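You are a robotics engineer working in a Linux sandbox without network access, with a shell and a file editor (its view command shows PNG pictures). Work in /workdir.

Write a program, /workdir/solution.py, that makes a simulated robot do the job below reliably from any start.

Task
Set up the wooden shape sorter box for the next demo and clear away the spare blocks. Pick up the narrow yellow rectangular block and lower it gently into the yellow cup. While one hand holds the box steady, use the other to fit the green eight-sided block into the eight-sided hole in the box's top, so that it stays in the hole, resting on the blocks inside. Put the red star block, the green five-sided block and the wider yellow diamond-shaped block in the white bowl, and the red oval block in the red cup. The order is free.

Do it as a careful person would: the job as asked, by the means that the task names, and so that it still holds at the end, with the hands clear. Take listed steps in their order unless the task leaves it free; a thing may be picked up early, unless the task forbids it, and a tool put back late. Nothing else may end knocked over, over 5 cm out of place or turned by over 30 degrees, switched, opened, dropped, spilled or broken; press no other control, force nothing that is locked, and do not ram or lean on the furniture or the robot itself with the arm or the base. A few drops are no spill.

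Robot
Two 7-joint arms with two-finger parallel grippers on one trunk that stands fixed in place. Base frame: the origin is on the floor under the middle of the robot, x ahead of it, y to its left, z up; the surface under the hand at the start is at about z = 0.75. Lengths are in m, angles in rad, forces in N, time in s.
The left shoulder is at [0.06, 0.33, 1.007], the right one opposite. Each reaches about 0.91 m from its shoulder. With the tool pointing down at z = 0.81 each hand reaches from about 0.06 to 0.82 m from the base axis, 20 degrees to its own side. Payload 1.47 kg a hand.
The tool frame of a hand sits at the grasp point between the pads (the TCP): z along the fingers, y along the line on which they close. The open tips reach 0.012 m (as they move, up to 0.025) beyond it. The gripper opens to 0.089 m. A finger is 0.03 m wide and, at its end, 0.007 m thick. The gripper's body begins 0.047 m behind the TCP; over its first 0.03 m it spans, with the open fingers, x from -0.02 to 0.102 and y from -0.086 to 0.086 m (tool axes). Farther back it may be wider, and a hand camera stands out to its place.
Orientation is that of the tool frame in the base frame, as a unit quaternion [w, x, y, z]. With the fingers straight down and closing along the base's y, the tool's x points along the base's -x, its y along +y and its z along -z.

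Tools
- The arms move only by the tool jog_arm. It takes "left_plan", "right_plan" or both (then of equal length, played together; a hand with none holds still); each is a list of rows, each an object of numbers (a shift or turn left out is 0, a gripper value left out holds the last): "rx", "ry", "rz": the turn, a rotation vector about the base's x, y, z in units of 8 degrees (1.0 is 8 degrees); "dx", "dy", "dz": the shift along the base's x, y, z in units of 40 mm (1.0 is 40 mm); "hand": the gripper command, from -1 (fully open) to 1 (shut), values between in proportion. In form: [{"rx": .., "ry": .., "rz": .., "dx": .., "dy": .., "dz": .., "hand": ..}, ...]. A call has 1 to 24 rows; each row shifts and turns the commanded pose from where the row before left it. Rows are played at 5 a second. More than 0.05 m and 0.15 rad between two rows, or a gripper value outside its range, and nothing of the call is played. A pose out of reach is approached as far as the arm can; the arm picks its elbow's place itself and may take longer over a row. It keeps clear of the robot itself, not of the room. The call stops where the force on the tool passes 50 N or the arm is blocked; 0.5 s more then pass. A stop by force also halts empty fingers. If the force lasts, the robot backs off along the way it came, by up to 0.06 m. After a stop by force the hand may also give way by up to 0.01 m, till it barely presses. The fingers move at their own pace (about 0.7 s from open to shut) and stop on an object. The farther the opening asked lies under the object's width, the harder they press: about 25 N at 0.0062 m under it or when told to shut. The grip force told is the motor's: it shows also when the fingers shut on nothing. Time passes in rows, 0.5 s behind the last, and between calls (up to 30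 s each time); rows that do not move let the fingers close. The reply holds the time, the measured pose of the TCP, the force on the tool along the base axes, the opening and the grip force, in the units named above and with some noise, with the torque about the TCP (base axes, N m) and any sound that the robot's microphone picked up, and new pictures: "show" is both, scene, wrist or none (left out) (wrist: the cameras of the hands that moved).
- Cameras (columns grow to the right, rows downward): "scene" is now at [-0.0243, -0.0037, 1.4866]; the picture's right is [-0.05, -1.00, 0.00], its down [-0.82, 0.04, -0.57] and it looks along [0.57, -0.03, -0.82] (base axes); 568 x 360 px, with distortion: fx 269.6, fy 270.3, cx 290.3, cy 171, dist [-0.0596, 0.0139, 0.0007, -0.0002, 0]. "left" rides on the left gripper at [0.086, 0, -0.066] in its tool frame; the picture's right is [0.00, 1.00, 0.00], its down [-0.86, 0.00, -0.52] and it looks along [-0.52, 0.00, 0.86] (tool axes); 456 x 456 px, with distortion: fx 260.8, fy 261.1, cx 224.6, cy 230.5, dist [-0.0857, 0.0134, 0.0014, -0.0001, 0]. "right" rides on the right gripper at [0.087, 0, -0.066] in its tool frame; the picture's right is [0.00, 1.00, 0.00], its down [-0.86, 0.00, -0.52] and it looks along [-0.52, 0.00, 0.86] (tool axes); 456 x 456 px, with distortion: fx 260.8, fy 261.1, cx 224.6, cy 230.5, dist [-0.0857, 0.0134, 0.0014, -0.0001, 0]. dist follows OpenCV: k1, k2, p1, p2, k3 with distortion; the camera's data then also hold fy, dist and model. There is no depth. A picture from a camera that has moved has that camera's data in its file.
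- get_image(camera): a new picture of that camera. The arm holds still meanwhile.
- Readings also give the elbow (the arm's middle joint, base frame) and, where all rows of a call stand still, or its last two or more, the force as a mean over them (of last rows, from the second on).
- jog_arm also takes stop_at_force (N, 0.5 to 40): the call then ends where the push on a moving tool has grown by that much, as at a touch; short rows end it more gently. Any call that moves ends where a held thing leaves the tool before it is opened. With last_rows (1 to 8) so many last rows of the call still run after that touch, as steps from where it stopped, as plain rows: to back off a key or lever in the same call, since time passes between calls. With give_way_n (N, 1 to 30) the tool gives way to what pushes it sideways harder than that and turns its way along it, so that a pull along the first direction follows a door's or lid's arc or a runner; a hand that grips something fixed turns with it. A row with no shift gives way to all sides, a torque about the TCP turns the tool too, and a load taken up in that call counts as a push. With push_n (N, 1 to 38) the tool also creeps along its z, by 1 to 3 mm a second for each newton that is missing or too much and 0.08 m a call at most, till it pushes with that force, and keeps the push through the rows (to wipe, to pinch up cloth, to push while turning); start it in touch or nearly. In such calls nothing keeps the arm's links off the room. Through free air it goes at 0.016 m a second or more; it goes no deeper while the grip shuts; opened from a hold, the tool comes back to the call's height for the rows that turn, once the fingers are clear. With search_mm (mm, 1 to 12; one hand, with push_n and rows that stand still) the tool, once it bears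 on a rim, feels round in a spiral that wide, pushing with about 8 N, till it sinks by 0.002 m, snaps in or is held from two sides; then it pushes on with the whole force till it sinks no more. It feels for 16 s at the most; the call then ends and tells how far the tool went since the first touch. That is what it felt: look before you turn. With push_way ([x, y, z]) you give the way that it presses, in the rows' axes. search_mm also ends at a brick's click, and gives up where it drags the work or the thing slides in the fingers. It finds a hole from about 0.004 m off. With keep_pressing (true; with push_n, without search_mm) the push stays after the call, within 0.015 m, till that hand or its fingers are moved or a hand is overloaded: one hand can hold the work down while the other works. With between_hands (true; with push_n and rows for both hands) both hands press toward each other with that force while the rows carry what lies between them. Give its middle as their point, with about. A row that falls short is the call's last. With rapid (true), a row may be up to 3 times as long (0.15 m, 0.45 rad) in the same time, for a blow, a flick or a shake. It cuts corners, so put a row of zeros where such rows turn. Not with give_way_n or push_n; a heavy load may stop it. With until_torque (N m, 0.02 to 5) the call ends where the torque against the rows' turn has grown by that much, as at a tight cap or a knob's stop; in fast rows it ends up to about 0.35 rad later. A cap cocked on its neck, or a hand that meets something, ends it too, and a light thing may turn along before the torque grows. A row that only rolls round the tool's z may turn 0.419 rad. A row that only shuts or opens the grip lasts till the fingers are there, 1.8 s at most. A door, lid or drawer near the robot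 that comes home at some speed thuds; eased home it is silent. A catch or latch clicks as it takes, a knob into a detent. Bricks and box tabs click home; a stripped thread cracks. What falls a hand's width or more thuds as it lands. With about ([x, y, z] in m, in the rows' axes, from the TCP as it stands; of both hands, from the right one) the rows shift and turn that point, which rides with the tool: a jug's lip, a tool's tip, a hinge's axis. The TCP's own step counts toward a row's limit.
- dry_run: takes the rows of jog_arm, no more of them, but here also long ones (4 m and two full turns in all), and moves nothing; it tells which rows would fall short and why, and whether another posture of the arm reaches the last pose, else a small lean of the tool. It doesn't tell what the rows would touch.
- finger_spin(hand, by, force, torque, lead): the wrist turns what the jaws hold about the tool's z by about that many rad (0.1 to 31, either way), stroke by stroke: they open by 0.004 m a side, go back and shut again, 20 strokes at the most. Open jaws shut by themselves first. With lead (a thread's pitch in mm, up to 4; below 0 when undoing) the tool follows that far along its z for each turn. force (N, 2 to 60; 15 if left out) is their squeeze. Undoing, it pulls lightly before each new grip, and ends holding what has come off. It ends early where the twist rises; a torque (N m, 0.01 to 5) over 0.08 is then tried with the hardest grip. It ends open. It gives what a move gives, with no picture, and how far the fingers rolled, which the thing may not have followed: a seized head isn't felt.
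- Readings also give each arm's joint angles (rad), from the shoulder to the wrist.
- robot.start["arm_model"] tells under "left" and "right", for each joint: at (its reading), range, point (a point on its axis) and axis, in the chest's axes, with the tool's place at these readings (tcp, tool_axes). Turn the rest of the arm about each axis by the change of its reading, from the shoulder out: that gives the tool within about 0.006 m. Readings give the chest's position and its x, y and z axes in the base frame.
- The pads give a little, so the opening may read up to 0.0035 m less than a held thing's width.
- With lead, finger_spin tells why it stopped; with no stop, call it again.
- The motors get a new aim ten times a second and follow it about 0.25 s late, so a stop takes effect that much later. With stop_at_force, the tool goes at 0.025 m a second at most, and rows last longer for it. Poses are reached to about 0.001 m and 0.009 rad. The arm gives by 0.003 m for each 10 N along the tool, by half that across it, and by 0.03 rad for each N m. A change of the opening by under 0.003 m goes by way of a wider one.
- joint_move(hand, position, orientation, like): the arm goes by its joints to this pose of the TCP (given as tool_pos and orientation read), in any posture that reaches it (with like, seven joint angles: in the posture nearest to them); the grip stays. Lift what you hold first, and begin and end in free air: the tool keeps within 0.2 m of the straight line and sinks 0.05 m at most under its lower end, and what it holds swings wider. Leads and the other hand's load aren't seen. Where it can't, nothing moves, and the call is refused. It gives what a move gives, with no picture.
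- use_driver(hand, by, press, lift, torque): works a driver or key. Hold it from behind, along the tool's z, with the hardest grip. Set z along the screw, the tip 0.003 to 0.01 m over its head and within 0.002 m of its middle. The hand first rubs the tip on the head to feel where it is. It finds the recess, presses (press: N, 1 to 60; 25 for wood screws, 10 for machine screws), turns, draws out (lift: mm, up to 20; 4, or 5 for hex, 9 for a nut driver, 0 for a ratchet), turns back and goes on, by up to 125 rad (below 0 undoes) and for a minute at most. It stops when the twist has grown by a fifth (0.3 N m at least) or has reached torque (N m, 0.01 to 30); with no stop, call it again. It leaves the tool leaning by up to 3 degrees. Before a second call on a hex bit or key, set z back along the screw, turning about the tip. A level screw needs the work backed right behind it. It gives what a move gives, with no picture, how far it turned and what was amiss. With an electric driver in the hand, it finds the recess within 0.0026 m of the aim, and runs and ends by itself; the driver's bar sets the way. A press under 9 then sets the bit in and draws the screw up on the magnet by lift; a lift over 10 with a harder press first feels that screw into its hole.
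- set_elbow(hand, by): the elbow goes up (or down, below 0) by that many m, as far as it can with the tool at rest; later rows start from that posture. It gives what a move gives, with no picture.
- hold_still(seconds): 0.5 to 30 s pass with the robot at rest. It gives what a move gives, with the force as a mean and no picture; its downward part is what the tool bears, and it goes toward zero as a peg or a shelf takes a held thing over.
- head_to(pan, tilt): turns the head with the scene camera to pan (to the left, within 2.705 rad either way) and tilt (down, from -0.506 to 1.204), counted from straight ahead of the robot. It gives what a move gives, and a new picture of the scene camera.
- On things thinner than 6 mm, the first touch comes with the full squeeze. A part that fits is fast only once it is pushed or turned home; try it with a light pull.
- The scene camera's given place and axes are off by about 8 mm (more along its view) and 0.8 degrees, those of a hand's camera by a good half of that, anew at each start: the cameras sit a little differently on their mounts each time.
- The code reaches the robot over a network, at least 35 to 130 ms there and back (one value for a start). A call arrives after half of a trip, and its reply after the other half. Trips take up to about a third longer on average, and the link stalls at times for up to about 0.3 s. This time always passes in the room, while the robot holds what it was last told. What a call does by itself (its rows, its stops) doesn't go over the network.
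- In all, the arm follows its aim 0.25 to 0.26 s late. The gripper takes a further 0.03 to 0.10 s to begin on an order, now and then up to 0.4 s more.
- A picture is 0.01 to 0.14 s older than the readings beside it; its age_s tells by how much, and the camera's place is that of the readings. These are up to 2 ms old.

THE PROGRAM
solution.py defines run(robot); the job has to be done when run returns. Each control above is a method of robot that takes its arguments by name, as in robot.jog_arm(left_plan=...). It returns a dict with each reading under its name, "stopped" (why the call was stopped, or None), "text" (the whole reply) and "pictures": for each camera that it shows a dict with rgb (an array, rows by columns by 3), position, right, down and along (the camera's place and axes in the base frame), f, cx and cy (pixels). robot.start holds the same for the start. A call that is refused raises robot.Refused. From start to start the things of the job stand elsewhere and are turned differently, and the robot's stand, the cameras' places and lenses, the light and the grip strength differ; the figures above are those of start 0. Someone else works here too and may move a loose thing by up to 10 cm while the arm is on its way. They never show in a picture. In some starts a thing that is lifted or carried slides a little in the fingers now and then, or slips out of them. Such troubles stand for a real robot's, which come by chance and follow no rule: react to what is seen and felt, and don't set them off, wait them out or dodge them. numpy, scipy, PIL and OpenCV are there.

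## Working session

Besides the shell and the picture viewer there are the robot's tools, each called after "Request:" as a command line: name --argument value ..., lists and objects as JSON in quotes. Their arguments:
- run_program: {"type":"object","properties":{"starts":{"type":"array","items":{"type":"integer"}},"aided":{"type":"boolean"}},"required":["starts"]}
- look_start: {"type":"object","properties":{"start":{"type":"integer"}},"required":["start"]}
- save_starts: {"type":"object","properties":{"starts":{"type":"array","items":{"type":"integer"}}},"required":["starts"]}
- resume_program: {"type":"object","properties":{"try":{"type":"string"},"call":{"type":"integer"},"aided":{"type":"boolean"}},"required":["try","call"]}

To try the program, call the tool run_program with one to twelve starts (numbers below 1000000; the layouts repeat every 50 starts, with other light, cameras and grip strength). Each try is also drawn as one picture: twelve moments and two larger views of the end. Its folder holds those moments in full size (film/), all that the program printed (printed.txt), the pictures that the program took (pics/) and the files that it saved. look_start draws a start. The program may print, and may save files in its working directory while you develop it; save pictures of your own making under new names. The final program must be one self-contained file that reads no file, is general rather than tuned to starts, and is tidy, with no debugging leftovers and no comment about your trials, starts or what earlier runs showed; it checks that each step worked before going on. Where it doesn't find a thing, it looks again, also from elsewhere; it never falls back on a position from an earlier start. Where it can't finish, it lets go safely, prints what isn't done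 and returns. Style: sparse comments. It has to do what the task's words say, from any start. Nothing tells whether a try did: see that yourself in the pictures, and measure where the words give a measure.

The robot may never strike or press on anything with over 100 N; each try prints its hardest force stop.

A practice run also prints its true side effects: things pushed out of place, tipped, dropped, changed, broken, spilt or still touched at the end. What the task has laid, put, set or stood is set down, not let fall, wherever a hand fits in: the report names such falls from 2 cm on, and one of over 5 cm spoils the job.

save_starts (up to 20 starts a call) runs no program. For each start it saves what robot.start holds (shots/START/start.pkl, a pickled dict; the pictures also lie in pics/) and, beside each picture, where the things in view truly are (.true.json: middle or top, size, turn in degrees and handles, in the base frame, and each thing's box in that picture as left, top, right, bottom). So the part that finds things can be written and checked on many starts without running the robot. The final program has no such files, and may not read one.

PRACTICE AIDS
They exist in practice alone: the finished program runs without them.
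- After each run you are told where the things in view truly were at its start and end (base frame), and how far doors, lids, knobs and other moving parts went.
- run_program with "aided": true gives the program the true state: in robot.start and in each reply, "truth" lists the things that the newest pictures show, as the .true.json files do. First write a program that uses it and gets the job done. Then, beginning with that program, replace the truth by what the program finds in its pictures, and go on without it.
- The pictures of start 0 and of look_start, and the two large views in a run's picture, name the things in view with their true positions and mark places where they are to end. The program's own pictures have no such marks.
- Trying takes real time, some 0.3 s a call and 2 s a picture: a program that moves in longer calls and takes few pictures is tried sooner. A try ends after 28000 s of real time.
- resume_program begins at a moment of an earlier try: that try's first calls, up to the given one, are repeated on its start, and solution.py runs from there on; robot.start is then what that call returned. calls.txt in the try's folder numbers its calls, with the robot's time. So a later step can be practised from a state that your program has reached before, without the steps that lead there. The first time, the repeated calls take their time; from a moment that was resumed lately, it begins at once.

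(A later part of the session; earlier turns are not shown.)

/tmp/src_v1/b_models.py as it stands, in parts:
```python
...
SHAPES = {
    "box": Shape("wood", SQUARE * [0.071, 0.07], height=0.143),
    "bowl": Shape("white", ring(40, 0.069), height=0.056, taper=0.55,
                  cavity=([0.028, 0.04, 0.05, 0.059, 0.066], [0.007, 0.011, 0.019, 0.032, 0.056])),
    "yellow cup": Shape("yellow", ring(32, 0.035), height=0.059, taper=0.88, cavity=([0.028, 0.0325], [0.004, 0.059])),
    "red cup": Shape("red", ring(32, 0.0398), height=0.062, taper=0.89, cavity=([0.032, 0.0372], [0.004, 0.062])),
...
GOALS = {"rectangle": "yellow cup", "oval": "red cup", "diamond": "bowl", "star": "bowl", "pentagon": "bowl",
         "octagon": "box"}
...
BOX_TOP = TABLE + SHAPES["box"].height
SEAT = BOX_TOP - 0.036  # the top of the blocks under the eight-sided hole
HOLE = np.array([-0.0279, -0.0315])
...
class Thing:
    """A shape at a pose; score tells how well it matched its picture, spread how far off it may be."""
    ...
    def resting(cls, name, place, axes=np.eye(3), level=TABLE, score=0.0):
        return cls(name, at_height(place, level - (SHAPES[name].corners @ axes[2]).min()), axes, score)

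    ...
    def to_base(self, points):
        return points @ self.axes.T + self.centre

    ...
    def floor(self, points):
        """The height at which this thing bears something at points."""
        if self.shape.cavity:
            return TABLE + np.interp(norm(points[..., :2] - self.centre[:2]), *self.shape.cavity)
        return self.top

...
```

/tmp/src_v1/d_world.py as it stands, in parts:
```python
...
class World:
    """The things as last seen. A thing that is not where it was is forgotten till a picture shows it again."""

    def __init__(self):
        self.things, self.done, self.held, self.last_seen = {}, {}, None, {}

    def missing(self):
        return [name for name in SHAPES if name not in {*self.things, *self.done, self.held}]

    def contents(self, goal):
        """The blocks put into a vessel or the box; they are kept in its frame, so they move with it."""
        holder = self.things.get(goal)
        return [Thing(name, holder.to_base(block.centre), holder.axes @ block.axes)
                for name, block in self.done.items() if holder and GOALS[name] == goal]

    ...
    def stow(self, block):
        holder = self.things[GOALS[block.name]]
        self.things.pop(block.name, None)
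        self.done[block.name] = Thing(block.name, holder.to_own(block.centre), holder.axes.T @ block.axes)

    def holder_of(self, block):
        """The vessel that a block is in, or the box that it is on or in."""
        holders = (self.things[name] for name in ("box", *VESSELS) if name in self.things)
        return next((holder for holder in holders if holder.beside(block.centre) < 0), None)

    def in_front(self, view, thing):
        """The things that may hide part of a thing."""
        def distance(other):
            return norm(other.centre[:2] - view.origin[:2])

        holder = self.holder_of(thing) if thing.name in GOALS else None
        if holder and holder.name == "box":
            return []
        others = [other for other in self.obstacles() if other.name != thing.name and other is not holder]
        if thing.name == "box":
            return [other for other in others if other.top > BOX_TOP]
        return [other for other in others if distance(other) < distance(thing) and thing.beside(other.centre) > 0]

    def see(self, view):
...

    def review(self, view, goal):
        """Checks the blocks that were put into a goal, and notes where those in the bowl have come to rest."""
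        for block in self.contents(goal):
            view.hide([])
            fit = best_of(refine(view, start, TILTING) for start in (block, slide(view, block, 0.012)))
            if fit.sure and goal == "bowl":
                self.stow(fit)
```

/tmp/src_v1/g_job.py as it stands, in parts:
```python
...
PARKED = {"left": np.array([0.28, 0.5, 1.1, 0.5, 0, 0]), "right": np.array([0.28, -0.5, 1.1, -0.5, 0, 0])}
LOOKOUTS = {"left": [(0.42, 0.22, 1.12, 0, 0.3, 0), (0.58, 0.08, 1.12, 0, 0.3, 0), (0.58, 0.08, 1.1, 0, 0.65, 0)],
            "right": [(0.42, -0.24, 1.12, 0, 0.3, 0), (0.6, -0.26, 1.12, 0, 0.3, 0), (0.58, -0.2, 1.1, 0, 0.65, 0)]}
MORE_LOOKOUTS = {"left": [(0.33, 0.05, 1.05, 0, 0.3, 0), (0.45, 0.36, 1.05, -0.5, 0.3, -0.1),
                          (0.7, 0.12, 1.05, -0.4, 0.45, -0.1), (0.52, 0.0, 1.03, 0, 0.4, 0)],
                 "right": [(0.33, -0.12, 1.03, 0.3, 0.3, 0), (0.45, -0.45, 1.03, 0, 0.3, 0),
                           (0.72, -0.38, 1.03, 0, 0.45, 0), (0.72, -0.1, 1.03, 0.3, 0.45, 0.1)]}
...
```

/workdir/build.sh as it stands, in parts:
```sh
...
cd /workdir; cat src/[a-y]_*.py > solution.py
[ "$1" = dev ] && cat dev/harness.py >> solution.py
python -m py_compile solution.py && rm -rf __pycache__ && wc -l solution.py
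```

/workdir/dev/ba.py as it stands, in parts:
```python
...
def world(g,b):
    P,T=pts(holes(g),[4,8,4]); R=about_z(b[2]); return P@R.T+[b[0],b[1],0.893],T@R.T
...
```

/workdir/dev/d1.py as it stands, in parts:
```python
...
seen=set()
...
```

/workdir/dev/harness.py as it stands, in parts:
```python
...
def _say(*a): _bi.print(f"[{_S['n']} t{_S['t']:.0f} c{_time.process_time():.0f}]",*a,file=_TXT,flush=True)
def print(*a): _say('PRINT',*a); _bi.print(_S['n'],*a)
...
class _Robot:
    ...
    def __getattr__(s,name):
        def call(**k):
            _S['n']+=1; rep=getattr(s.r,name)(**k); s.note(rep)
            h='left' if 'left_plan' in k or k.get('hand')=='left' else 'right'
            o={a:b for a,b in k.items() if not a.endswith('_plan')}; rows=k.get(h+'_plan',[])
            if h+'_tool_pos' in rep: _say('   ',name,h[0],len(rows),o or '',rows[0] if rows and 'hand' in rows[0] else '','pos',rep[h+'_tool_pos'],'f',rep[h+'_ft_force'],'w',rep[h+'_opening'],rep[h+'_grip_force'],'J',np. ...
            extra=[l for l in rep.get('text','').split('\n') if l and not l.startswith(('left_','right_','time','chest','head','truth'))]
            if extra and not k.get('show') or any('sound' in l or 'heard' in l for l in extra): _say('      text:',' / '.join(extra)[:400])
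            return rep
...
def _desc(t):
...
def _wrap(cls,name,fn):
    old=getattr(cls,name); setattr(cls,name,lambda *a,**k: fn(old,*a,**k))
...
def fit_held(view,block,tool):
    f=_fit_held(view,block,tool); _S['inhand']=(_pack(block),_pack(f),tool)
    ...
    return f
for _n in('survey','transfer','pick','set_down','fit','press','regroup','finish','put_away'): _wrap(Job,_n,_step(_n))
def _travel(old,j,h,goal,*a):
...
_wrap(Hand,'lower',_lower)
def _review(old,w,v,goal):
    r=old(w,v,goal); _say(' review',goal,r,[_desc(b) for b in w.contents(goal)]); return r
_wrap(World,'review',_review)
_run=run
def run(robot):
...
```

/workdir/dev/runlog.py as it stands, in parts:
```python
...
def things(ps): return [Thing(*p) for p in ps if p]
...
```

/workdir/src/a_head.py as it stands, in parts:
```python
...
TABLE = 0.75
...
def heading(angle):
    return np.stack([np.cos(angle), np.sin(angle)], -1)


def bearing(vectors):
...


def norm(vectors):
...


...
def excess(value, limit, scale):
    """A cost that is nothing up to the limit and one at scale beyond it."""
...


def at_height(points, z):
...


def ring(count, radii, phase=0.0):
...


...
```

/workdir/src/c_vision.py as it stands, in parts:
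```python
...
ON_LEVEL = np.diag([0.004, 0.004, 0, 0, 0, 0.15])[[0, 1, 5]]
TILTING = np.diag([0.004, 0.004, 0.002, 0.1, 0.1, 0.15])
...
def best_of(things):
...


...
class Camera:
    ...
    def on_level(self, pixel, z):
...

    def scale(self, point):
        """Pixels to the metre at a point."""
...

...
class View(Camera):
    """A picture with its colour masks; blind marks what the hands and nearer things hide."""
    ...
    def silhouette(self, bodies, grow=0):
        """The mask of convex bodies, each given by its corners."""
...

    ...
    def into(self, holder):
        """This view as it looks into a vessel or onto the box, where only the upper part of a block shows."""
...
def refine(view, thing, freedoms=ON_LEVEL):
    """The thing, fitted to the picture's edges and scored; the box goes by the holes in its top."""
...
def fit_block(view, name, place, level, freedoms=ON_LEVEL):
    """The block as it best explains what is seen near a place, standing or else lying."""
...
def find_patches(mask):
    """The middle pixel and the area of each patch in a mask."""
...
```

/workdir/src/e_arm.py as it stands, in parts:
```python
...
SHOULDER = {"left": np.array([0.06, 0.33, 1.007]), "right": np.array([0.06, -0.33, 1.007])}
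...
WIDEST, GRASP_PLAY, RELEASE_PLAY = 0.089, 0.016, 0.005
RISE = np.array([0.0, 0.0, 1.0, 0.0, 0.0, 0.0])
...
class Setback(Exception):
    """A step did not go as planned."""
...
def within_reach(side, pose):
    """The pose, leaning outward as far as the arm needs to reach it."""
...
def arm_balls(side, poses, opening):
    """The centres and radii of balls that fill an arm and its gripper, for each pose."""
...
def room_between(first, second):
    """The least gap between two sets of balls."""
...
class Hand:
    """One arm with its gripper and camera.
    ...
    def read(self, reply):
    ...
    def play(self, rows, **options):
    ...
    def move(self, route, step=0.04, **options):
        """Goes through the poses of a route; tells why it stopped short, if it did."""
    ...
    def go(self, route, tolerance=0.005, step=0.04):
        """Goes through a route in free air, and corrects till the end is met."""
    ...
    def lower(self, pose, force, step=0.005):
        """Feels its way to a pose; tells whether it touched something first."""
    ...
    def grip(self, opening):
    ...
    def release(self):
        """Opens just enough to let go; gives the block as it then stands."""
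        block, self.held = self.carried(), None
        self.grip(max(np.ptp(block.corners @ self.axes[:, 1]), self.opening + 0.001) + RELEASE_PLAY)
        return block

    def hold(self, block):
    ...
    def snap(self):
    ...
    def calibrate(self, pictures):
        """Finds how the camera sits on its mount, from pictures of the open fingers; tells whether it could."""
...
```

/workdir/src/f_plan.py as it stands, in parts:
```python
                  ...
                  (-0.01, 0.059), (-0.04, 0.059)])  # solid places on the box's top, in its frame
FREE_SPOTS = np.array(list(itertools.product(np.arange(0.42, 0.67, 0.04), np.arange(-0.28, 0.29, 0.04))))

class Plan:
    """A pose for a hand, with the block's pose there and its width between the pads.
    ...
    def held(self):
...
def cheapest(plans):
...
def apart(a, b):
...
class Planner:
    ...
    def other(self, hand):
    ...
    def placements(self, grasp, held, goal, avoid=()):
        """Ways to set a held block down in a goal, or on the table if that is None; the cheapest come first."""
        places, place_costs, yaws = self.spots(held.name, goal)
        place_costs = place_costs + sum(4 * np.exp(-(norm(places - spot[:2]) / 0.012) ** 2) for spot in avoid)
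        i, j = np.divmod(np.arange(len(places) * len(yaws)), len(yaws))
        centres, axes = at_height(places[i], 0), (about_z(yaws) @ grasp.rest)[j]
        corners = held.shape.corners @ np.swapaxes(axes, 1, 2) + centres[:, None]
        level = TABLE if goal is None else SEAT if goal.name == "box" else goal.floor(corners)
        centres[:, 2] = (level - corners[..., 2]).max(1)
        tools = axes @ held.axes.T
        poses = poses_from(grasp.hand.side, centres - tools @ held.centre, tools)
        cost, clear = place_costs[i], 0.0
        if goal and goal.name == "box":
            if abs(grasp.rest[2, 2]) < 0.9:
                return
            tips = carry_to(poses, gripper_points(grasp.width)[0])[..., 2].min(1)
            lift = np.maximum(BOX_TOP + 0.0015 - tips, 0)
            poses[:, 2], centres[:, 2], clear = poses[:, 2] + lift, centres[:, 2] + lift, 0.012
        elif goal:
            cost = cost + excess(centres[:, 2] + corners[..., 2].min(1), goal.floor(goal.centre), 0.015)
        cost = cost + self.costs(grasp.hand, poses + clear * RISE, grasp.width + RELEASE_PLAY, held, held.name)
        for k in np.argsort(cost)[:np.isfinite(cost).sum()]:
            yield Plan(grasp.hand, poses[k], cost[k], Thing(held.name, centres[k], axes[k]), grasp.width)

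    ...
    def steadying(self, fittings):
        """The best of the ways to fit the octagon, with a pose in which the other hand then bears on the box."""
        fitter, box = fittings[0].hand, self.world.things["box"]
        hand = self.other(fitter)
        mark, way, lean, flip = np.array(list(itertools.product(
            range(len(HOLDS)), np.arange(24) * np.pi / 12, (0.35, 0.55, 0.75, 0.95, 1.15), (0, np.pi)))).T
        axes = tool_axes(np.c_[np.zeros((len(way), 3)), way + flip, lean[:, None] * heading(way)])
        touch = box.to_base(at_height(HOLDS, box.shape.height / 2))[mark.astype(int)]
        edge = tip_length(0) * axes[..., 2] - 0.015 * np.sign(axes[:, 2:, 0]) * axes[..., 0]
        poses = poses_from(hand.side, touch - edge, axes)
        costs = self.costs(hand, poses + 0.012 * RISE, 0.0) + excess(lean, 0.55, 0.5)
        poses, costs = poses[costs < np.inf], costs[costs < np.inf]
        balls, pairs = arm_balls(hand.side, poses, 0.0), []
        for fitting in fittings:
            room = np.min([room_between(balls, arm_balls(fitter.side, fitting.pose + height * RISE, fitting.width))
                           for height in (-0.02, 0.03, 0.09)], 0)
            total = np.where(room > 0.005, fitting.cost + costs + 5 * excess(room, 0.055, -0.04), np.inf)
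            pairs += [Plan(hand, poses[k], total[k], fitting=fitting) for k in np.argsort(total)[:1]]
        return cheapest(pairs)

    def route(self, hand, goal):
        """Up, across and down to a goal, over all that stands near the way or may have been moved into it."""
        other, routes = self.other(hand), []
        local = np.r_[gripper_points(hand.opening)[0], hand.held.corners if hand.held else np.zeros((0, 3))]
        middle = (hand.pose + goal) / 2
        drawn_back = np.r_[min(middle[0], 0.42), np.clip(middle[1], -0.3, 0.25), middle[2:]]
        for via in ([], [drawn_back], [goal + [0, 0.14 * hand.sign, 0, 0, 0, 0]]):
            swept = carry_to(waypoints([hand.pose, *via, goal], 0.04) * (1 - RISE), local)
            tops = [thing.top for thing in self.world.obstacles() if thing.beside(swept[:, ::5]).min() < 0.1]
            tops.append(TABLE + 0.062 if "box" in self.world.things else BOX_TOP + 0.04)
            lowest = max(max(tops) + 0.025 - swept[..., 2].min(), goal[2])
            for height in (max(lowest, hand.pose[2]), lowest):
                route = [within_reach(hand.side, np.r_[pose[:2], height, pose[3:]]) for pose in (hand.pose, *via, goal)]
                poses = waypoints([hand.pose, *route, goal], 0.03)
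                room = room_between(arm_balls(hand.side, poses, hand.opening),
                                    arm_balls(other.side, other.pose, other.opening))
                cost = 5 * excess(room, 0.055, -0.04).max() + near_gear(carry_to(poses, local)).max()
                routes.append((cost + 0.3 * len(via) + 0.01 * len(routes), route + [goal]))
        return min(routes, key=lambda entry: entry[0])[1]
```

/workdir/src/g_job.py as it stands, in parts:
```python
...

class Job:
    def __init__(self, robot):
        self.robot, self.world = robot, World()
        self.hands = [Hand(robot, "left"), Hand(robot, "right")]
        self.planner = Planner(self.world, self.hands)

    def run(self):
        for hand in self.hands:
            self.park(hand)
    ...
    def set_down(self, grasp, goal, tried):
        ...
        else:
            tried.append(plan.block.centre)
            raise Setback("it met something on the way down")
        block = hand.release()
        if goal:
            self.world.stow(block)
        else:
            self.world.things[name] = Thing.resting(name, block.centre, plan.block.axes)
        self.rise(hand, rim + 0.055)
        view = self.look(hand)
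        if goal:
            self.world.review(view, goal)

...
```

```bash
cd /workdir && cat > /tmp/ed.py <<'E'
def sub(path, old, new, count=1):
    s=open(path).read()
    assert old in s, (path, old[:60])
    open(path,'w').write(s.replace(old,new,count))
def cut(path, start, end, new):
    s=open(path).read(); i=s.index(start); j=s.index(end,i) if end else len(s)
    open(path,'w').write(s[:i]+new+s[j:])
E
cp /tmp/ed.py dev/ed.py && PYTHONPATH=dev python - <<'E'
from ed import *
cut('src/f_plan.py','        balls, pairs = arm_balls(','    def route(','''        there, coming = (arm_balls(hand.side, poses + [0, aside * hand.sign, up, 0, 0, 0], 0.0)
                         for aside, up in ((0, 0), (0.1, 0.04)))
        pairs = []
        for fitting in fittings:
            low, high = (arm_balls(fitter.side, fitting.pose + up * RISE, fitting.width) for up in (0, FITTING_WAIT))
            room = np.min([room_between(there, low), room_between(there, high), room_between(coming, high)], 0)
            total = np.where(room > 0.005, fitting.cost + costs + 5 * excess(room, 0.055, -0.04), np.inf)
            pairs += [Plan(hand, poses[k], total[k], fitting=fitting) for k in np.argsort(total)[:1]]
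        return cheapest(pairs)

''')
sub('src/f_plan.py','FREE_SPOTS =','FITTING_WAIT = 0.09  # how far over its seat the octagon waits for the other hand\nFREE_SPOTS =')
sub('src/f_plan.py','''            poses[:, 2], centres[:, 2], clear = poses[:, 2] + lift, centres[:, 2] + lift, 0.012
''','''            poses[:, 2], centres[:, 2], clear = poses[:, 2] + lift, centres[:, 2] + lift, 0.012
            cost = cost + excess(lift, 0.012, 0.005)
''')

# ---- world
sub('src/d_world.py','''    """The things as last seen. A thing that is not where it was is forgotten till a picture shows it again."""
''','''    """The things as last seen. A thing that is not where it was is forgotten till a picture shows it again.

    done: the blocks in their goals, kept in the goal's frame so that they move with it."""
''')
sub('src/d_world.py','''        """The blocks put into a vessel or the box; they are kept in its frame, so they move with it."""
''','')
cut('src/d_world.py','    def review(',None,'''    def find_in_goal(self, view, name):
        """A block as a picture from above shows it in its goal, if it does."""
        goal = self.things[GOALS[name]]
        inner = view.into(goal)
        if goal.name == "box":
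            hole = goal.to_base(at_height(HOLE, 0))
            tries = (Thing.resting(name, hole, goal.axes, SEAT + up) for up in np.arange(0, 0.037, 0.003))
            fit = best_of(refine(inner, block, 0.1 * ON_LEVEL) for block in tries)
        elif goal.name == "bowl":
            patches = find_patches((view.masks[SHAPES[name].colour] > 0) & ~inner.blind)
            pixel, area = max(patches, key=lambda patch: patch[1], default=(None, 0))
            if area / view.scale(goal.centre) ** 2 < 0.0003:
                return None
            place = view.on_level(pixel, TABLE + 0.038)
            level = goal.floor(place) + 0.003
            fit = fit_block(inner, name, place, level, TILTING)
            return fit if fit.sure else Thing.resting(name, place, level=level)
        else:
            fit = fit_block(inner, name, goal.centre, goal.floor(goal.centre))
        return fit if fit.sure else None

    def review(self, view, goal):
        """Notes where the blocks in a goal have come to rest; one that isn't seen there is missing again."""
        for block in self.contents(goal):
            found = self.find_in_goal(view, block.name)
            if found:
                self.stow(found)
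            else:
                self.last_seen[block.name] = block.centre
                del self.done[block.name]
''')

cut('src/g_job.py','class Job:',None,'''def lookout(hand, place, height=1.03):
    """A pose that has the hand's camera right over a place."""
    yaw = bearing(place[:2] - SHOULDER[hand.side][:2])
    return within_reach(hand.side, np.r_[place[:2] - 0.06 * heading(yaw), height, yaw, 0.3 * heading(yaw)])


class Job:
    def __init__(self, robot):
        self.robot, self.world = robot, World()
        self.hands = [Hand(robot, "left"), Hand(robot, "right")]
        self.planner = Planner(self.world, self.hands)
        self.troubles, self.laid = (Setback, robot.Refused), set()

    def run(self):
        for hand in self.hands:
            self.park(hand)
        for hand in self.hands:
            self.survey(hand)
        for name in list(GOALS) * 2:
            if name not in self.world.done:
                self.transfer(name)

    def finish(self):
        self.put_away()
        for hand in sorted(self.hands, key=lambda each: -each.pose[2]):
            try:
                self.park(hand)
            except self.troubles as trouble:
                print(f"The {hand.side} hand could not be parked: {trouble}.")
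        for name, goal in GOALS.items():
            if name not in self.world.done:
                print(f"Not done: the {name} block is not in the {goal}.")

    # -------------------------------------------------------- moving and looking

    def carrier(self):
        return next((hand for hand in self.hands if hand.held), None)

    def travel(self, hand, goal, tolerance=0.005):
        goal = within_reach(hand.side, goal)
        route = self.planner.route(hand, goal) if apart(hand.pose * (1 - RISE), goal * (1 - RISE)) > 0.02 else [goal]
        hand.go(route, tolerance, 0.03 if hand.held else 0.04)

    def rise(self, hand, height):
        hand.go([within_reach(hand.side, hand.pose + height * RISE)], step=0.02)

    def park(self, hand):
        if apart(hand.pose, PARKED[hand.side]) > 0.02:
            self.travel(hand, PARKED[hand.side], 0.015)

    def bring(self, hand, pose):
        self.park(self.planner.other(hand))
        self.travel(hand, pose)

    def look(self, hand):
        """Takes a picture from a hand, and notes how that holds its block and what stands where."""
        view = View(hand.snap(), hand.mount)
        if hand.held:
            fit = fit_held(view, hand.carried(), hand.axes)
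            if fit.sure:
                hand.hold(fit)
        carried = [self.carrier().carried().corners] if self.carrier() else []
        view.blind = view.hands = view.silhouette(hand.parts()[:8] + self.planner.other(hand).parts() + carried, 3)
        self.world.see(view)
        return view

    def survey(self, hand):
        """A first look over the bench, whose pictures also serve to calibrate the hand's camera."""
        hand.grip(WIDEST)
        pictures, parts = [], []
        for pose in LOOKOUTS[hand.side] + MORE_LOOKOUTS[hand.side]:
            self.bring(hand, pose)
            pictures.append(hand.snap())
            parts.append(hand.parts()[:8])
            if len(pictures) >= len(LOOKOUTS[hand.side]) and hand.calibrate(pictures):
                break
        for picture, fingers in zip(pictures, parts):
            self.world.see(View(picture, hand.mount, fingers))

    def nearest_hand(self, place):
        def effort(hand):
            return norm(place - SHOULDER[hand.side]) + 0.3 * norm(place - hand.pose[:3])

        return self.carrier() or min(self.hands, key=effort)

    def look_into(self, name):
        """A picture from right above a vessel or the box."""
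        for _ in range(3):
            place = self.find(name).centre
            hand = self.nearest_hand(place)
            self.bring(hand, lookout(hand, place, place[2] + 0.19))
            view = self.look(hand)
            if name in self.world.things and norm(self.world.things[name].centre - place) < 0.02:
                return view
        raise Setback(f"the {name} did not keep still")

    def vantages(self, name):
        """Hands and poses from which to look for a thing: first round its last place, then all over the bench."""
        near = self.world.last_seen.get(name)
        if near is not None:
            hand = self.nearest_hand(near)
            for offset in np.r_[[[0, 0]], ring(3, 0.13)]:
                yield hand, lookout(hand, np.clip(near[:2] + offset, [0.33, -0.5], [0.8, 0.33]), 1.05)
        for table in (LOOKOUTS, MORE_LOOKOUTS):
            for hand in [self.carrier()] if self.carrier() else self.hands:
                yield from ((hand, pose) for pose in table[hand.side])

    def find(self, name):
        for count, (hand, pose) in enumerate(self.vantages(name)):
            if name in GOALS and name not in self.world.things and count == 1:
                found = self.world.find_in_goal(self.look_into(GOALS[name]), name)
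                if found:
                    self.world.things.setdefault(name, found)
            if name in self.world.things:
                break
            self.bring(hand, pose)
            self.look(hand)
        if name not in self.world.things:
            raise Setback(f"the {name} was not found")
        return self.world.things[name]

    def approach(self, make_plan, heights):
        """Brings a hand down over its planned pose in stages, looking and planning anew at each."""
        stage, plan = 0, make_plan()
        for _ in range(10):
            hand = plan.hand
            hand.aim = plan.pose
            self.bring(hand, plan.pose + heights[stage] * RISE)
            if not hand.held:
                hand.grip(plan.width + GRASP_PLAY)
            self.look(hand)
            plan = make_plan()
            miss = apart(plan.hand.pose, within_reach(plan.hand.side, plan.pose + heights[stage] * RISE))
            if miss > 0.025:
                stage = 0
            elif stage < len(heights) - 1:
                stage += 1
            elif miss < 0.01:
                return plan
        raise Setback("the target did not keep still")

    # -------------------------------------------------------- the steps

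    def transfer(self, name):
        """Takes a block to its goal, by way of the table where one grasp won't do."""
        failures, tried = 0, []
        for _ in range(14):
            hand = self.carrier()
            try:
                if not hand:
                    self.pick(name)
                elif hand.held.name != name or not hand.grasp.direct:
                    self.set_down(hand, None, tried)
                elif name == "octagon":
                    self.fit(hand)
                else:
                    self.set_down(hand, GOALS[name], tried)
            except self.troubles as trouble:
                print(f"{name}: {trouble}.")
                failures += 1
                if hand and failures % 3 == 0:
                    hand.grasp.direct = False
                self.regroup()
            if name in self.world.done or failures > 6:
                break
        self.put_away()

    def regroup(self):
        """After a setback the hands draw clear, and whatever fell comes to rest."""
        for hand in sorted(self.hands, key=lambda each: each.held is None):
            if hand.grasp and not hand.held:
                self.world.last_seen[self.world.held] = at_height(hand.pose, TABLE)
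                self.world.held = hand.grasp = None
            if hand.pose[2] < 1.0:
                try:
                    hand.move([within_reach(hand.side, hand.pose + 0.06 * RISE)], 0.01)
                except self.troubles:
                    return self.regroup()
        self.robot.hold_still(seconds=1.5)

    def put_away(self):
        """Sets a block that is still held down on the table."""
        tried = []
        for _ in range(3):
            try:
                if self.carrier():
                    self.set_down(self.carrier(), None, tried)
            except self.troubles:
                self.regroup()

    def pick(self, name):
        """Grasps a block and lifts it, unless it proves to be in its goal already."""
        def make_plan():
            block, goal = self.find(name), self.find(GOALS[name])
            plan = self.planner.grasp(block)
            if self.world.in_goal(block) and (name in self.laid or not plan):
                self.world.stow(block)
                raise Setback("it is in its place already")
            if not plan:
                raise Setback("no grasp has room")
            return plan

        grasp = self.approach(make_plan, (0.085, 0.03))
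        hand = grasp.hand
        hand.move([grasp.pose + 0.022 * RISE], 0.01)
        if hand.lower(grasp.pose, 5) and hand.pose[2] > grasp.pose[2] + 0.003:
            raise Setback("the fingers met something")
        hand.grip(0.0)
        if not -0.009 < hand.opening - grasp.width < 0.004:
            hand.grip(max(hand.opening, grasp.width) + GRASP_PLAY)
            raise Setback("the fingers did not close on it")
        hand.hold(self.world.things.pop(name))
        hand.grasp, self.world.held = grasp, name
        self.laid.discard(name)
        self.rise(hand, 0.06)
        self.look(hand)

    def let_go(self, hand, goal):
        """Opens the fingers, and notes the block as being in its goal or on the table."""
        block, self.world.held = hand.release(), None
        if goal:
            self.world.stow(block)
            self.laid.add(block.name)
        else:
            self.world.things[block.name] = Thing.resting(block.name, block.centre, block.axes)

    def set_down(self, hand, goal, tried):
        """Lowers the held block into a vessel, or onto the table if goal is None, and lets go."""
        def make_plan():
            plan = next(self.planner.placements(hand.grasp, hand.held, goal and self.find(goal), tried), None)
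            if not plan:
                hand.grasp.direct = False
                raise Setback("there is no room to set it down")
            return plan

        rim = SHAPES[goal].height if goal else 0.02
        plan = self.approach(make_plan, (rim + 0.06, rim + 0.018))
        hand.move([plan.pose + (rim + 0.004) * RISE], 0.01)
        for force in (4, 7):
            if not hand.lower(plan.pose + 0.008 * RISE, force):
                hand.lower(plan.pose - 0.008 * RISE, 3, 0.0015)
            if hand.pose[2] < plan.pose[2] + 0.012:
                break
        else:
            tried.append(plan.block.centre)
            raise Setback("it met something on the way down")
        self.let_go(hand, goal)
        self.rise(hand, rim + 0.055)
        if goal:
            self.world.review(self.look_into(goal), goal)

    def fit(self, hand):
        """Seats the octagon in its hole while the other hand holds the box down."""
        helper = self.planner.other(hand)

        def fittings():
            plans = list(self.planner.placements(hand.grasp, hand.held, self.find("box")))
            if not plans:
                hand.grasp.direct = False
                raise Setback("the hole can't be reached with this grasp")
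            return plans

        def make_plan():
            nonlocal steadying
            steadying = self.planner.steadying(fittings())
            if not steadying:
                hand.grasp.direct = False
                raise Setback("the hands have no room together")
            return steadying.fitting

        def look_again(fitting):
            self.look(hand)
            plan = min(fittings(), key=lambda each: apart(each.pose, fitting.pose))
            if apart(plan.pose, fitting.pose) > 0.012:
                raise Setback("the box or the block has moved")
            return plan

        steadying = None
        fitting = self.approach(make_plan, (FITTING_WAIT,))
        helper.grip(0.0)
        self.travel(helper, steadying.pose + 0.025 * RISE, 0.003)
        fitting = look_again(fitting)
        self.press(helper, steadying.pose)
        for height in (0.035, 0.014):
            hand.move([fitting.pose + (BOX_TOP - fitting.block.bottom + height) * RISE], 0.01)
            fitting = look_again(fitting)
        hand.move([fitting.pose + (BOX_TOP - fitting.block.bottom + 0.005) * RISE], 0.005)
        if hand.lower(fitting.pose, 4, 0.002) and hand.pose[2] > fitting.pose[2] + 0.004:
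            hand.play([{"dz": 0.0}], push_n=8, push_way=[0, 0, -1], search_mm=5)
            if hand.pose[2] > fitting.pose[2] + 0.005:
                raise Setback("it did not go into the hole")
            hand.move([hand.pose + 0.003 * RISE])
        self.let_go(hand, "box")
        self.rise(hand, 0.06)
        self.rise(helper, 0.03)
        self.world.review(self.look_into("box"), "box")

    def press(self, hand, pose):
        """Bears down on the box's top, and keeps doing so."""
        if not hand.lower(pose - 0.008 * RISE, 4, 0.002) or abs(hand.pose[2] - pose[2]) > 0.008:
            raise Setback("the box's top was not where it was seen")
        hand.play([{"dz": 0.0}] * 6, push_n=10, push_way=[0, 0, -1], keep_pressing=True)


def run(robot):
    job = Job(robot)
    try:
        job.run()
    except job.troubles as trouble:
        print(f"Stopped: {trouble}.")
    job.finish()
''')
sub('src/e_arm.py','''        block, self.held = self.carried(), None
''','''        block, self.held, self.grasp = self.carried(), None, None
''')
sub('src/d_world.py','''    def in_front(''','''    def in_goal(self, block):
        holder = self.holder_of(block)
        return bool(holder) and holder.name == GOALS[block.name] and block.bottom < holder.top - 0.02

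    def in_front(''')
sub('src/g_job.py','''    def look_into(self, name):
        """A picture from right above a vessel or the box."""
        for _ in range(3):
            place = self.find(name).centre
            hand = self.nearest_hand(place)
            self.bring(hand, lookout(hand, place, place[2] + 0.19))
''','''    def look_into(self, name, hand=None):
        """A picture from right above a vessel or the box."""
        for _ in range(3):
            place = self.find(name).centre
            hand = hand or self.nearest_hand(place)
            self.bring(hand, lookout(hand, place, self.find(name).top + 0.14))
''')
sub('src/g_job.py','self.look_into(goal), goal','self.look_into(goal, hand), goal')
sub('src/g_job.py','self.look_into("box"), "box"','self.look_into("box", hand), "box"')
sub('src/g_job.py','self.rise(hand, rim + 0.055)','self.rise(hand, rim + 0.025)')

sub('dev/harness.py',"if l and not l.startswith(('left_','right_','time','chest','head','truth'))]","if l and not l.startswith(('left_','right_','time','chest','head','truth')) and 'joints allow' not in l]")
cut('dev/harness.py','def _review(','_run=run','''def _fig(old,w,v,name):
    r=old(w,v,name); _say(' in_goal',len(_LOG)-1,_desc(r) if r else name+' NOT SEEN'); return r
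_wrap(World,'find_in_goal',_fig)
def _st(old,p,F):
    r=old(p,F); _say(' steadying',*((r.fitting.pose,r.pose,round(r.cost,1)) if r else ['NONE'])); return r
_wrap(Planner,'steadying',_st)
''')
sub('dev/harness.py',",'put_away'):","):")
E
cat > dev/show.sh <<'E'
#!/bin/bash
# show.sh run from to [all]
f=/workdir/runs/$1/log.txt
if [ "$4" = all ]; then awk -F'[][ ]' -v a=$2 -v b=$3 '$2>=a && $2<=b' $f | grep -v "jog_arm . 1 {'show" | cut -c1-${5:-175}
else awk -F'[][ ]' -v a=$2 -v b=$3 '$2>=a && $2<=b' $f | grep -v "^\[[0-9]* t[0-9]* c[0-9]*\]     " | cut -c1-150; fi
E
chmod +x dev/show.sh; cd dev; OMP_NUM_THREADS=1 python p2.py 0 6 15 20 24 25 36 37 2 10; cd ..; ./build.sh dev
```

```text
0 left [ 0.59  0.14  0.92 -0.52  0.    0.  ] 0.0 | [ 0.47  0.2   0.92  2.62  0.82 -0.48] 1.0 room 49 route 4 29 t 0.3 0.7 0.0
6 left [0.62 0.08 0.92 0.19 0.   0.  ] 0.0 | [ 0.53  0.05  0.92  2.88  0.92 -0.25] 1.2 room 50 route 3 37 t 0.2 0.7 0.0
15 left [ 0.63  0.14  0.92 -1.5  -0.03  0.4 ] 0.8 | [ 0.54  0.2   0.92  2.88  1.11 -0.3 ] 2.9 room 46 route 4 0 t 0.2 0.2 0.0
20 left [0.65 0.04 0.92 0.75 0.   0.  ] 0.2 | [ 0.65 -0.08  0.92 -1.31 -0.14  0.53] 0.5 room 52 route 3 63 t 0.2 0.7 0.0
24 left [0.71 0.14 0.92 0.56 0.08 0.05] 0.1 | [ 0.64  0.08  0.92 -1.57  0.    0.95] 1.6 room 44 route 3 55 t 0.3 0.2 0.0
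25 right [0.44 0.09 0.92 0.16 0.1  0.02] 0.1 | [ 0.37  0.03  0.92 -2.62  0.82  0.48] 1.6 room 40 route 3 34 t 0.2 1.1 0.0
36 left [0.71 0.13 0.92 0.14 0.1  0.01] 0.1 | [ 0.6   0.14  0.92  2.62  1.   -0.58] 1.9 room 50 route 4 -2 t 0.3 0.2 0.0
37 right [ 0.61  0.1   0.92 -0.21  0.2  -0.04] 0.6 | [ 0.56  0.02  0.92 -2.62  1.    0.57] 4.6 room 27 route 4 -20 t 0.2 0.3 0.0
2 left [0.76 0.18 0.92 0.63 0.16 0.12] 1.0 | [ 0.69  0.11  0.92 -1.57  0.    0.95] 2.7 room 41 route 3 53 t 0.4 0.1 0.0
10 left [0.76 0.24 0.92 0.09 0.2  0.02] 0.4 | [ 0.66  0.21  0.92  3.14  1.15 -0.  ] 2.7 room 47 route 3 9 t 0.5 0.1 0.0
1542 solution.py
```

Request:
run_program --starts '[0]' --aided true

```text
start 0: the program ran to its end; ended at 403 s after 228 calls; force stops 1, the hardest at 63 N; side effects: none; picture: runs/008_start0/film.png
truly, at the start (base frame, m): rectangle block middle [0.572, 0.199, 0.913], turned 89.0 degrees; cup yellow top [0.754, 0.095, 0.754], turned 77.0 degrees; shape sorter box middle [0.548, 0.154, 0.821], turned 105.0 degrees; octagon block middle [0.419, 0.263, 0.77], turned -121.0 degrees; octagon hole top [0.586, 0.135, 0.886], turned 105.0 degrees; star block middle [0.352, 0.132, 0.77], turned -105.0 degrees; bowl top [0.453, -0.363, 0.757], turned 168.0 degrees; pentagon block middle [0.363, -0.008, 0.77], turned -133.0 degrees; diamond block middle [0.402, -0.103, 0.77], turned -57.0 degrees; oval block middle [0.576, -0.105, 0.77], turned -136.0 degrees; sliding lid middle [0.563, 0.095, 0.829], slid to -0.0 (shut 0.0, open 0.12); trapezoid block middle [0.517, 0.107, 0.779], turned -75.0 degrees; bowl middle [0.453, -0.363, 0.778], turned 168.0 degrees; clover block middle [0.593, 0.139, 0.839], turned -165.0 degrees
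truly, at the end (base frame, m): rectangle block middle [0.754, 0.094, 0.774], turned 60.0 degrees; cup yellow top [0.754, 0.095, 0.754], turned 77.0 degrees; shape sorter box middle [0.548, 0.154, 0.821], turned 105.0 degrees; octagon block middle [0.584, 0.136, 0.876], turned 105.0 degrees; octagon hole top [0.586, 0.135, 0.886], turned 105.0 degrees; star block middle [0.471, -0.349, 0.787], turned -150.0 degrees; bowl top [0.451, -0.367, 0.757], turned 167.0 degrees; pentagon block middle [0.465, -0.385, 0.782], turned 107.0 degrees; diamond block middle [0.437, -0.363, 0.778], turned -144.0 degrees; oval block middle [0.695, -0.063, 0.774], turned -61.0 degrees; clover block middle [0.595, 0.138, 0.839], turned -165.0 degrees; sliding lid middle [0.563, 0.095, 0.829], slid to -0.0 (shut 0.0, open 0.12); triangle block middle [0.498, 0.178, 0.779], turned 139.0 degrees; trapezoid block middle [0.517, 0.107, 0.779], turned -75.0 degrees
truly, parts that move: sliding lid slides from 0 (shut) to 120 (open) mm: -0 at the start, -0 to -0 on the way, -0 at the end
119 star: it met something on the way down.
155 pentagon: it met something on the way down.
215 octagon: the right arm fell short.
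227 The right hand could not be parked: the right arm fell short.
228 The left hand could not be parked: the left arm was stopped: stopped in row 9 (right hand): the force on the tool passed its limit at 63 N (the readings are from after the stop) (hand on the other arm); the commanded pose is now the measured one.
```

```bash
cd /workdir && dev/show.sh 008_start0 186 228 all 200 | grep -v "  see "
```

```text
[186 t344 c43]     jog_arm l 2   pos [0.5895, 0.1353, 1.0086] f [-0.3, 0.3, 0.1] w 0.0336 25.3 J [-0.   0.3  0.5  1.5 -0.2  1.3 -0.1] el 1.2674 
[187 t345 c43]   held 44 octagon [0.589 0.136 0.977] s0.58 sp3 ERR [ 0.   0.3 -0.5] -1 tilt 1/1 moved [ 2.4 -0.5 -1.5] [ 0.4 -1.2  0.7]
[187 t345 c44]  steadying [ 0.585  0.135  0.919 -0.513  0.015 -0.01 ] [ 0.474  0.199  0.919  2.618  0.823 -0.475] -0.5
[188 t347 c44]     jog_arm r 1  {'hand': 1.0} pos [0.2786, -0.4987, 1.1] f [0.3, -0.3, -0.4] w 0.0 14.2 J [-0.6 -0.7 -0.   2.2 -0.   1.6 -0.1] el 1.267 
[189 t348 c44]     jog_arm r 1   pos [0.2786, -0.4987, 1.1] f [-0.3, 0.0, 0.3] w 0.0 15.0 J [-0.6 -0.7 -0.   2.2 -0.   1.6 -0.1] el 1.267 
[189 t348 c44]  travel right [ 0.474  0.199  0.944  2.618  0.823 -0.475]
[190 t353 c44]     jog_arm r 24   pos [0.4303, -0.072, 0.9754] f [0.0, 0.5, 0.7] w 0.0 14.6 J [-0.2 -0.3  1.   2.3 -0.6  0.9 -0.7] el 1.2966 
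[191 t356 c44]     jog_arm r 12   pos [0.4743, 0.1968, 0.9421] f [0.3, -0.1, 0.1] w 0.0 15.0 J [ 0.8  1.   0.9  1.1 -1.6  1.8 -1.1] el 1.137 
[192 t357 c44]   held 45 octagon [0.589 0.137 0.977] s0.59 sp3 ERR [-0.1  0.6 -0.5] -1 tilt 1/1 moved [-0.4 -0.   0.2] [-0.   0.   0.3]
[192 t357 c44] == press []
[193 t361 c44]     jog_arm r 17 {'stop_at_force': 4}  pos [0.474, 0.1979, 0.9193] f [0.1, -0.2, 0.0] w 0.0 16.3 J [ 0.8  1.   0.9  1.1 -1.6  1.8 -1.1] el 1.1251 STOP stopped in row 16 (right hand): th
[193 t361 c44]       text: stopped in row 16 (right hand): the force on the tool changed by as much as was asked; the commanded pose now lies on the row's line, as far along as the tool got
[193 t361 c44]  lower (4, 0.002) True miss [-0.4 -0.6  8.3  0.4  2.5  0.4]
[194 t363 c44]     jog_arm r 6 {'push_n': 10, 'push_way': [0, 0, -1], 'keep_pressing': True}  pos [0.4739, 0.1979, 0.9191] f [-2.1, -2.3, 10.7] w 0.0 18.5 J [ 0.8  1.   0.8  1.1 -1.6  1.8 -1. ] el 1.1
[195 t364 c44]     jog_arm l 4   pos [0.5854, 0.1346, 0.9797] f [-0.5, -0.8, -0.2] w 0.0336 24.9 J [-0.   0.3  0.5  1.6 -0.1  1.2 -0.1] el 1.2688 
[196 t365 c44]   held 46 octagon [0.585 0.135 0.947] s0.54 sp3 ERR [ 0.   0.3 -0.6] -1 tilt 1/1 moved [-0.1 -0.2 -0.1] [ 0.   0.8 -0.5]
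[197 t367 c44]     jog_arm l 4   pos [0.5868, 0.1357, 0.9602] f [0.2, 0.5, -0.6] w 0.0336 24.5 J [-0.   0.3  0.5  1.7 -0.2  1.2 -0.1] el 1.2664 
[198 t368 c45]   held 47 octagon [0.587 0.136 0.928] s0.54 sp3 ERR [-0.3  0.2 -0.1] -0 tilt 0/0 moved [0.8 0.  0.3] [-0.2 -0.   0.4]
[199 t369 c45]     jog_arm l 3   pos [0.5847, 0.1343, 0.9491] f [0.1, 0.3, -0.2] w 0.0336 25.0 J [-0.   0.3  0.5  1.7 -0.2  1.1 -0. ] el 1.2665 
[200 t373 c45]     jog_arm l 17 {'stop_at_force': 4}  pos [0.5848, 0.1343, 0.9198] f [0.2, 0.7, 0.4] w 0.0336 24.8 J [-0.   0.4  0.4  1.7 -0.2  1.1 -0. ] el 1.2631 
[200 t373 c45]  lower (4, 0.002) False miss [-0.5 -0.8  1.1 -4.8  2.8 -2. ]
[201 t374 c45]     jog_arm l 1  {'hand': 0.11011235955056187} pos [0.5847, 0.1342, 0.9202] f [0.9, -0.6, -0.5] w 0.0396 0.0 J [-0.   0.4  0.4  1.7 -0.2  1.1 -0. ] el 1.264 
[202 t375 c45]     jog_arm l 1   pos [0.5847, 0.1342, 0.9201] f [0.2, -0.5, -0.1] w 0.0396 0.1 J [-0.   0.4  0.4  1.7 -0.2  1.1 -0. ] el 1.264 
[203 t376 c45]     jog_arm l 4   pos [0.5848, 0.1343, 0.9806] f [-1.2, 0.2, 1.1] w 0.0396 0.1 J [-0.   0.3  0.5  1.6 -0.2  1.2 -0.1] el 1.2685 
[204 t378 c45]     jog_arm r 3   pos [0.4743, 0.1977, 0.9425] f [-0.6, 0.6, -1.0] w 0.0 14.8 J [ 0.8  1.   0.8  1.1 -1.5  1.8 -1.1] el 1.1354 
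[205 t378 c45]     jog_arm r 2   pos [0.4742, 0.1986, 0.9498] f [0.2, 0.1, -0.5] w 0.0 14.4 J [ 0.8  1.   0.8  1.1 -1.5  1.8 -1.1] el 1.1383 
[205 t378 c45]  travel right [ 0.28 -0.5   1.1  -0.5   0.    0.  ]
[206 t382 c45]     jog_arm r 24   pos [0.4734, 0.1996, 1.0625] f [0.6, 0.4, 0.1] w 0.0 14.6 J [ 1.7  1.1 -1.3  0.9  0.1  1.4 -1.7] el 1.1283 
[206 t382 c45]       text: right hand out of reach, approached as far as the arm can: row 4 (row 4: the arm would meet the other arm; short by 0.036 m and 0.0 rad)
[207 t383 c45]     jog_arm r 12   pos [0.4678, 0.1701, 1.0623] f [0.5, -0.4, -0.2] w 0.0 15.0 J [ 1.7  1.  -1.3  1.   0.1  1.5 -1.7] el 1.1383 
[207 t383 c45]       text: right hand out of reach, approached as far as the arm can: row 1 (row 1: the arm would meet the other arm; short by 0.004 m and 0.017 rad)
[208 t384 c45]     jog_arm r 24   pos [0.4682, 0.1698, 1.0626] f [0.1, -0.2, -0.2] w 0.0 14.8 J [ 1.7  1.  -1.3  1.   0.1  1.5 -1.7] el 1.1412 
[208 t384 c45]       text: right hand out of reach, approached as far as the arm can: row 1 (row 1: the arm would meet the other arm; short by 0.028 m and 0.122 rad)
[209 t384 c45]     jog_arm r 2   pos [0.4682, 0.1698, 1.0626] f [0.9, 0.6, 0.2] w 0.0 14.8 J [ 1.7  1.  -1.3  1.   0.1  1.5 -1.7] el 1.1412 
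[209 t384 c45]       text: right hand out of reach, approached as far as the arm can: row 1 (row 1: the arm would meet the other arm; short by 0.028 m and 0.122 rad)
[210 t385 c45]     jog_arm r 24   pos [0.4682, 0.1698, 1.0626] f [-0.6, 0.1, -0.4] w 0.0 14.7 J [ 1.7  1.  -1.3  1.   0.1  1.5 -1.7] el 1.1412 
[210 t385 c45]       text: right hand out of reach, approached as far as the arm can: row 1 (row 1: the arm would meet the other arm; short by 0.027 m and 0.122 rad)
[211 t386 c45]     jog_arm r 2   pos [0.4682, 0.1698, 1.0626] f [0.4, 0.2, 0.4] w 0.0 14.8 J [ 1.7  1.  -1.3  1.   0.1  1.5 -1.7] el 1.1412 
[211 t386 c45]       text: right hand out of reach, approached as far as the arm can: row 1 (row 1: the arm would meet the other arm; short by 0.029 m and 0.122 rad)
[212 t387 c45]     jog_arm r 24   pos [0.4682, 0.1698, 1.0626] f [0.3, 0.5, 0.4] w 0.0 14.6 J [ 1.7  1.  -1.3  1.   0.1  1.5 -1.7] el 1.1412 
[212 t387 c45]       text: right hand out of reach, approached as far as the arm can: row 1 (row 1: the arm would meet the other arm; short by 0.028 m and 0.122 rad)
[213 t387 c45]     jog_arm r 2   pos [0.4682, 0.1698, 1.0626] f [-0.1, -0.8, -0.5] w 0.0 15.0 J [ 1.7  1.  -1.3  1.   0.1  1.5 -1.7] el 1.1412 
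[213 t387 c45]       text: right hand out of reach, approached as far as the arm can: row 1 (row 1: the arm would meet the other arm; short by 0.028 m and 0.122 rad)
[214 t388 c45]     jog_arm r 24   pos [0.4682, 0.1698, 1.0626] f [0.6, 0.2, 0.0] w 0.0 14.5 J [ 1.7  1.  -1.3  1.   0.1  1.5 -1.7] el 1.1412 
[214 t388 c45]       text: right hand out of reach, approached as far as the arm can: row 1 (row 1: the arm would meet the other arm; short by 0.029 m and 0.122 rad)
[215 t389 c45]     jog_arm r 2   pos [0.4682, 0.1698, 1.0626] f [-0.3, -0.3, -0.2] w 0.0 15.0 J [ 1.7  1.  -1.3  1.   0.1  1.5 -1.7] el 1.1412 
[215 t389 c45]       text: right hand out of reach, approached as far as the arm can: row 1 (row 1: the arm would meet the other arm; short by 0.028 m and 0.122 rad)
[215 t389 c45] PRINT octagon: the right arm fell short.
[215 t389 c45] == regroup []
[216 t391 c45]     jog_arm l 7   pos [0.5838, 0.1342, 1.0408] f [-0.5, 1.0, -0.1] w 0.0396 0.0 J [-0.   0.3  0.5  1.5 -0.1  1.4 -0.1] el 1.2705 
[217 t393 c45]     hold_still r 0 {'seconds': 1.5}  pos [0.4683, 0.1698, 1.0626] f [-1.4, 0.4, -0.8] w 0.0 14.5 J [ 1.7  1.  -1.3  1.   0.1  1.5 -1.7] el 1.1412 
[217 t393 c45] == finish []
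[217 t393 c45]  travel right [ 0.28 -0.5   1.1  -0.5   0.    0.  ]
[218 t394 c45]     jog_arm r 24   pos [0.4688, 0.17, 1.0847] f [0.0, 1.5, -0.7] w 0.0 14.8 J [ 1.7  1.  -1.3  0.9  0.1  1.5 -1.7] el 1.1416 
[218 t394 c45]       text: right hand out of reach, approached as far as the arm can: row 1 (row 1: the arm would meet the other arm; short by 0.014 m and 0.0 rad)
[219 t394 c45]     jog_arm r 8   pos [0.4691, 0.1698, 1.0852] f [0.0, 0.0, -0.7] w 0.0 14.6 J [ 1.7  1.  -1.3  0.9  0.1  1.5 -1.7] el 1.1416 
[219 t394 c45]       text: right hand out of reach, approached as far as the arm can: row 1 (row 1: the arm would meet the other arm; short by 0.033 m and 0.122 rad)
[220 t395 c45]     jog_arm r 24   pos [0.4691, 0.1698, 1.0851] f [0.6, 0.6, 0.3] w 0.0 14.8 J [ 1.7  1.  -1.3  0.9  0.1  1.5 -1.7] el 1.1416 
[220 t395 c45]       text: right hand out of reach, approached as far as the arm can: row 1 (row 1: the arm would meet the other arm; short by 0.028 m and 0.122 rad)
[221 t396 c45]     jog_arm r 2   pos [0.4691, 0.1698, 1.0851] f [-0.8, -0.7, 0.6] w 0.0 14.1 J [ 1.7  1.  -1.3  0.9  0.1  1.5 -1.7] el 1.1416 
[221 t396 c45]       text: right hand out of reach, approached as far as the arm can: row 1 (row 1: the arm would meet the other arm; short by 0.028 m and 0.122 rad)
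[222 t397 c45]     jog_arm r 24   pos [0.4691, 0.1698, 1.0851] f [0.1, -0.3, 0.0] w 0.0 14.5 J [ 1.7  1.  -1.3  0.9  0.1  1.5 -1.7] el 1.1416 
[222 t397 c45]       text: right hand out of reach, approached as far as the arm can: row 1 (row 1: the arm would meet the other arm; short by 0.027 m and 0.122 rad)
[223 t398 c45]     jog_arm r 2   pos [0.4691, 0.1698, 1.0851] f [0.3, -0.1, 1.3] w 0.0 14.4 J [ 1.7  1.  -1.3  0.9  0.1  1.5 -1.7] el 1.1416 
[223 t398 c45]       text: right hand out of reach, approached as far as the arm can: row 1 (row 1: the arm would meet the other arm; short by 0.028 m and 0.122 rad)
[224 t398 c45]     jog_arm r 24   pos [0.4691, 0.1698, 1.0851] f [-0.4, -0.4, 0.8] w 0.0 14.5 J [ 1.7  1.  -1.3  0.9  0.1  1.5 -1.7] el 1.1416 
[224 t398 c45]       text: right hand out of reach, approached as far as the arm can: row 1 (row 1: the arm would meet the other arm; short by 0.028 m and 0.122 rad)
[225 t399 c45]     jog_arm r 2   pos [0.4691, 0.1698, 1.0851] f [0.5, -0.8, 0.3] w 0.0 14.6 J [ 1.7  1.  -1.3  0.9  0.1  1.5 -1.7] el 1.1416 
[225 t399 c45]       text: right hand out of reach, approached as far as the arm can: row 1 (row 1: the arm would meet the other arm; short by 0.029 m and 0.122 rad)
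[226 t400 c45]     jog_arm r 24   pos [0.4691, 0.1698, 1.0851] f [0.0, 0.1, 0.0] w 0.0 14.9 J [ 1.7  1.  -1.3  0.9  0.1  1.5 -1.7] el 1.1416 
[226 t400 c45]       text: right hand out of reach, approached as far as the arm can: row 1 (row 1: the arm would meet the other arm; short by 0.028 m and 0.122 rad)
[227 t401 c45]     jog_arm r 2   pos [0.4691, 0.1698, 1.0851] f [0.7, -0.6, 0.2] w 0.0 14.7 J [ 1.7  1.  -1.3  0.9  0.1  1.5 -1.7] el 1.1416 
[227 t401 c45]       text: right hand out of reach, approached as far as the arm can: row 1 (row 1: the arm would meet the other arm; short by 0.028 m and 0.122 rad)
[227 t401 c45] PRINT The right hand could not be parked: the right arm fell short.
[227 t401 c45]  travel left [0.28 0.5  1.1  0.5  0.   0.  ]
[228 t403 c45]     jog_arm l 16   pos [0.4496, 0.2908, 1.1022] f [4.9, -7.5, 0.1] w 0.0396 0.0 J [-0.2 -0.3  0.3  2.   0.1  1.5  0. ] el 1.3032 STOP stopped in row 9 (right hand): the force on the too
[228 t403 c45]       text: stops so far: 1, the hardest at 63 N / stopped in row 9 (right hand): the force on the tool passed its limit at 63 N (the readings are from after the stop) (hand on the othe
[228 t403 c45] PRINT The left hand could not be parked: the left arm was stopped: stopped in row 9 (right hand): the force on the tool passed its limit at 63 N (the readings are from after the stop) (
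[228 t403 c45] END
```

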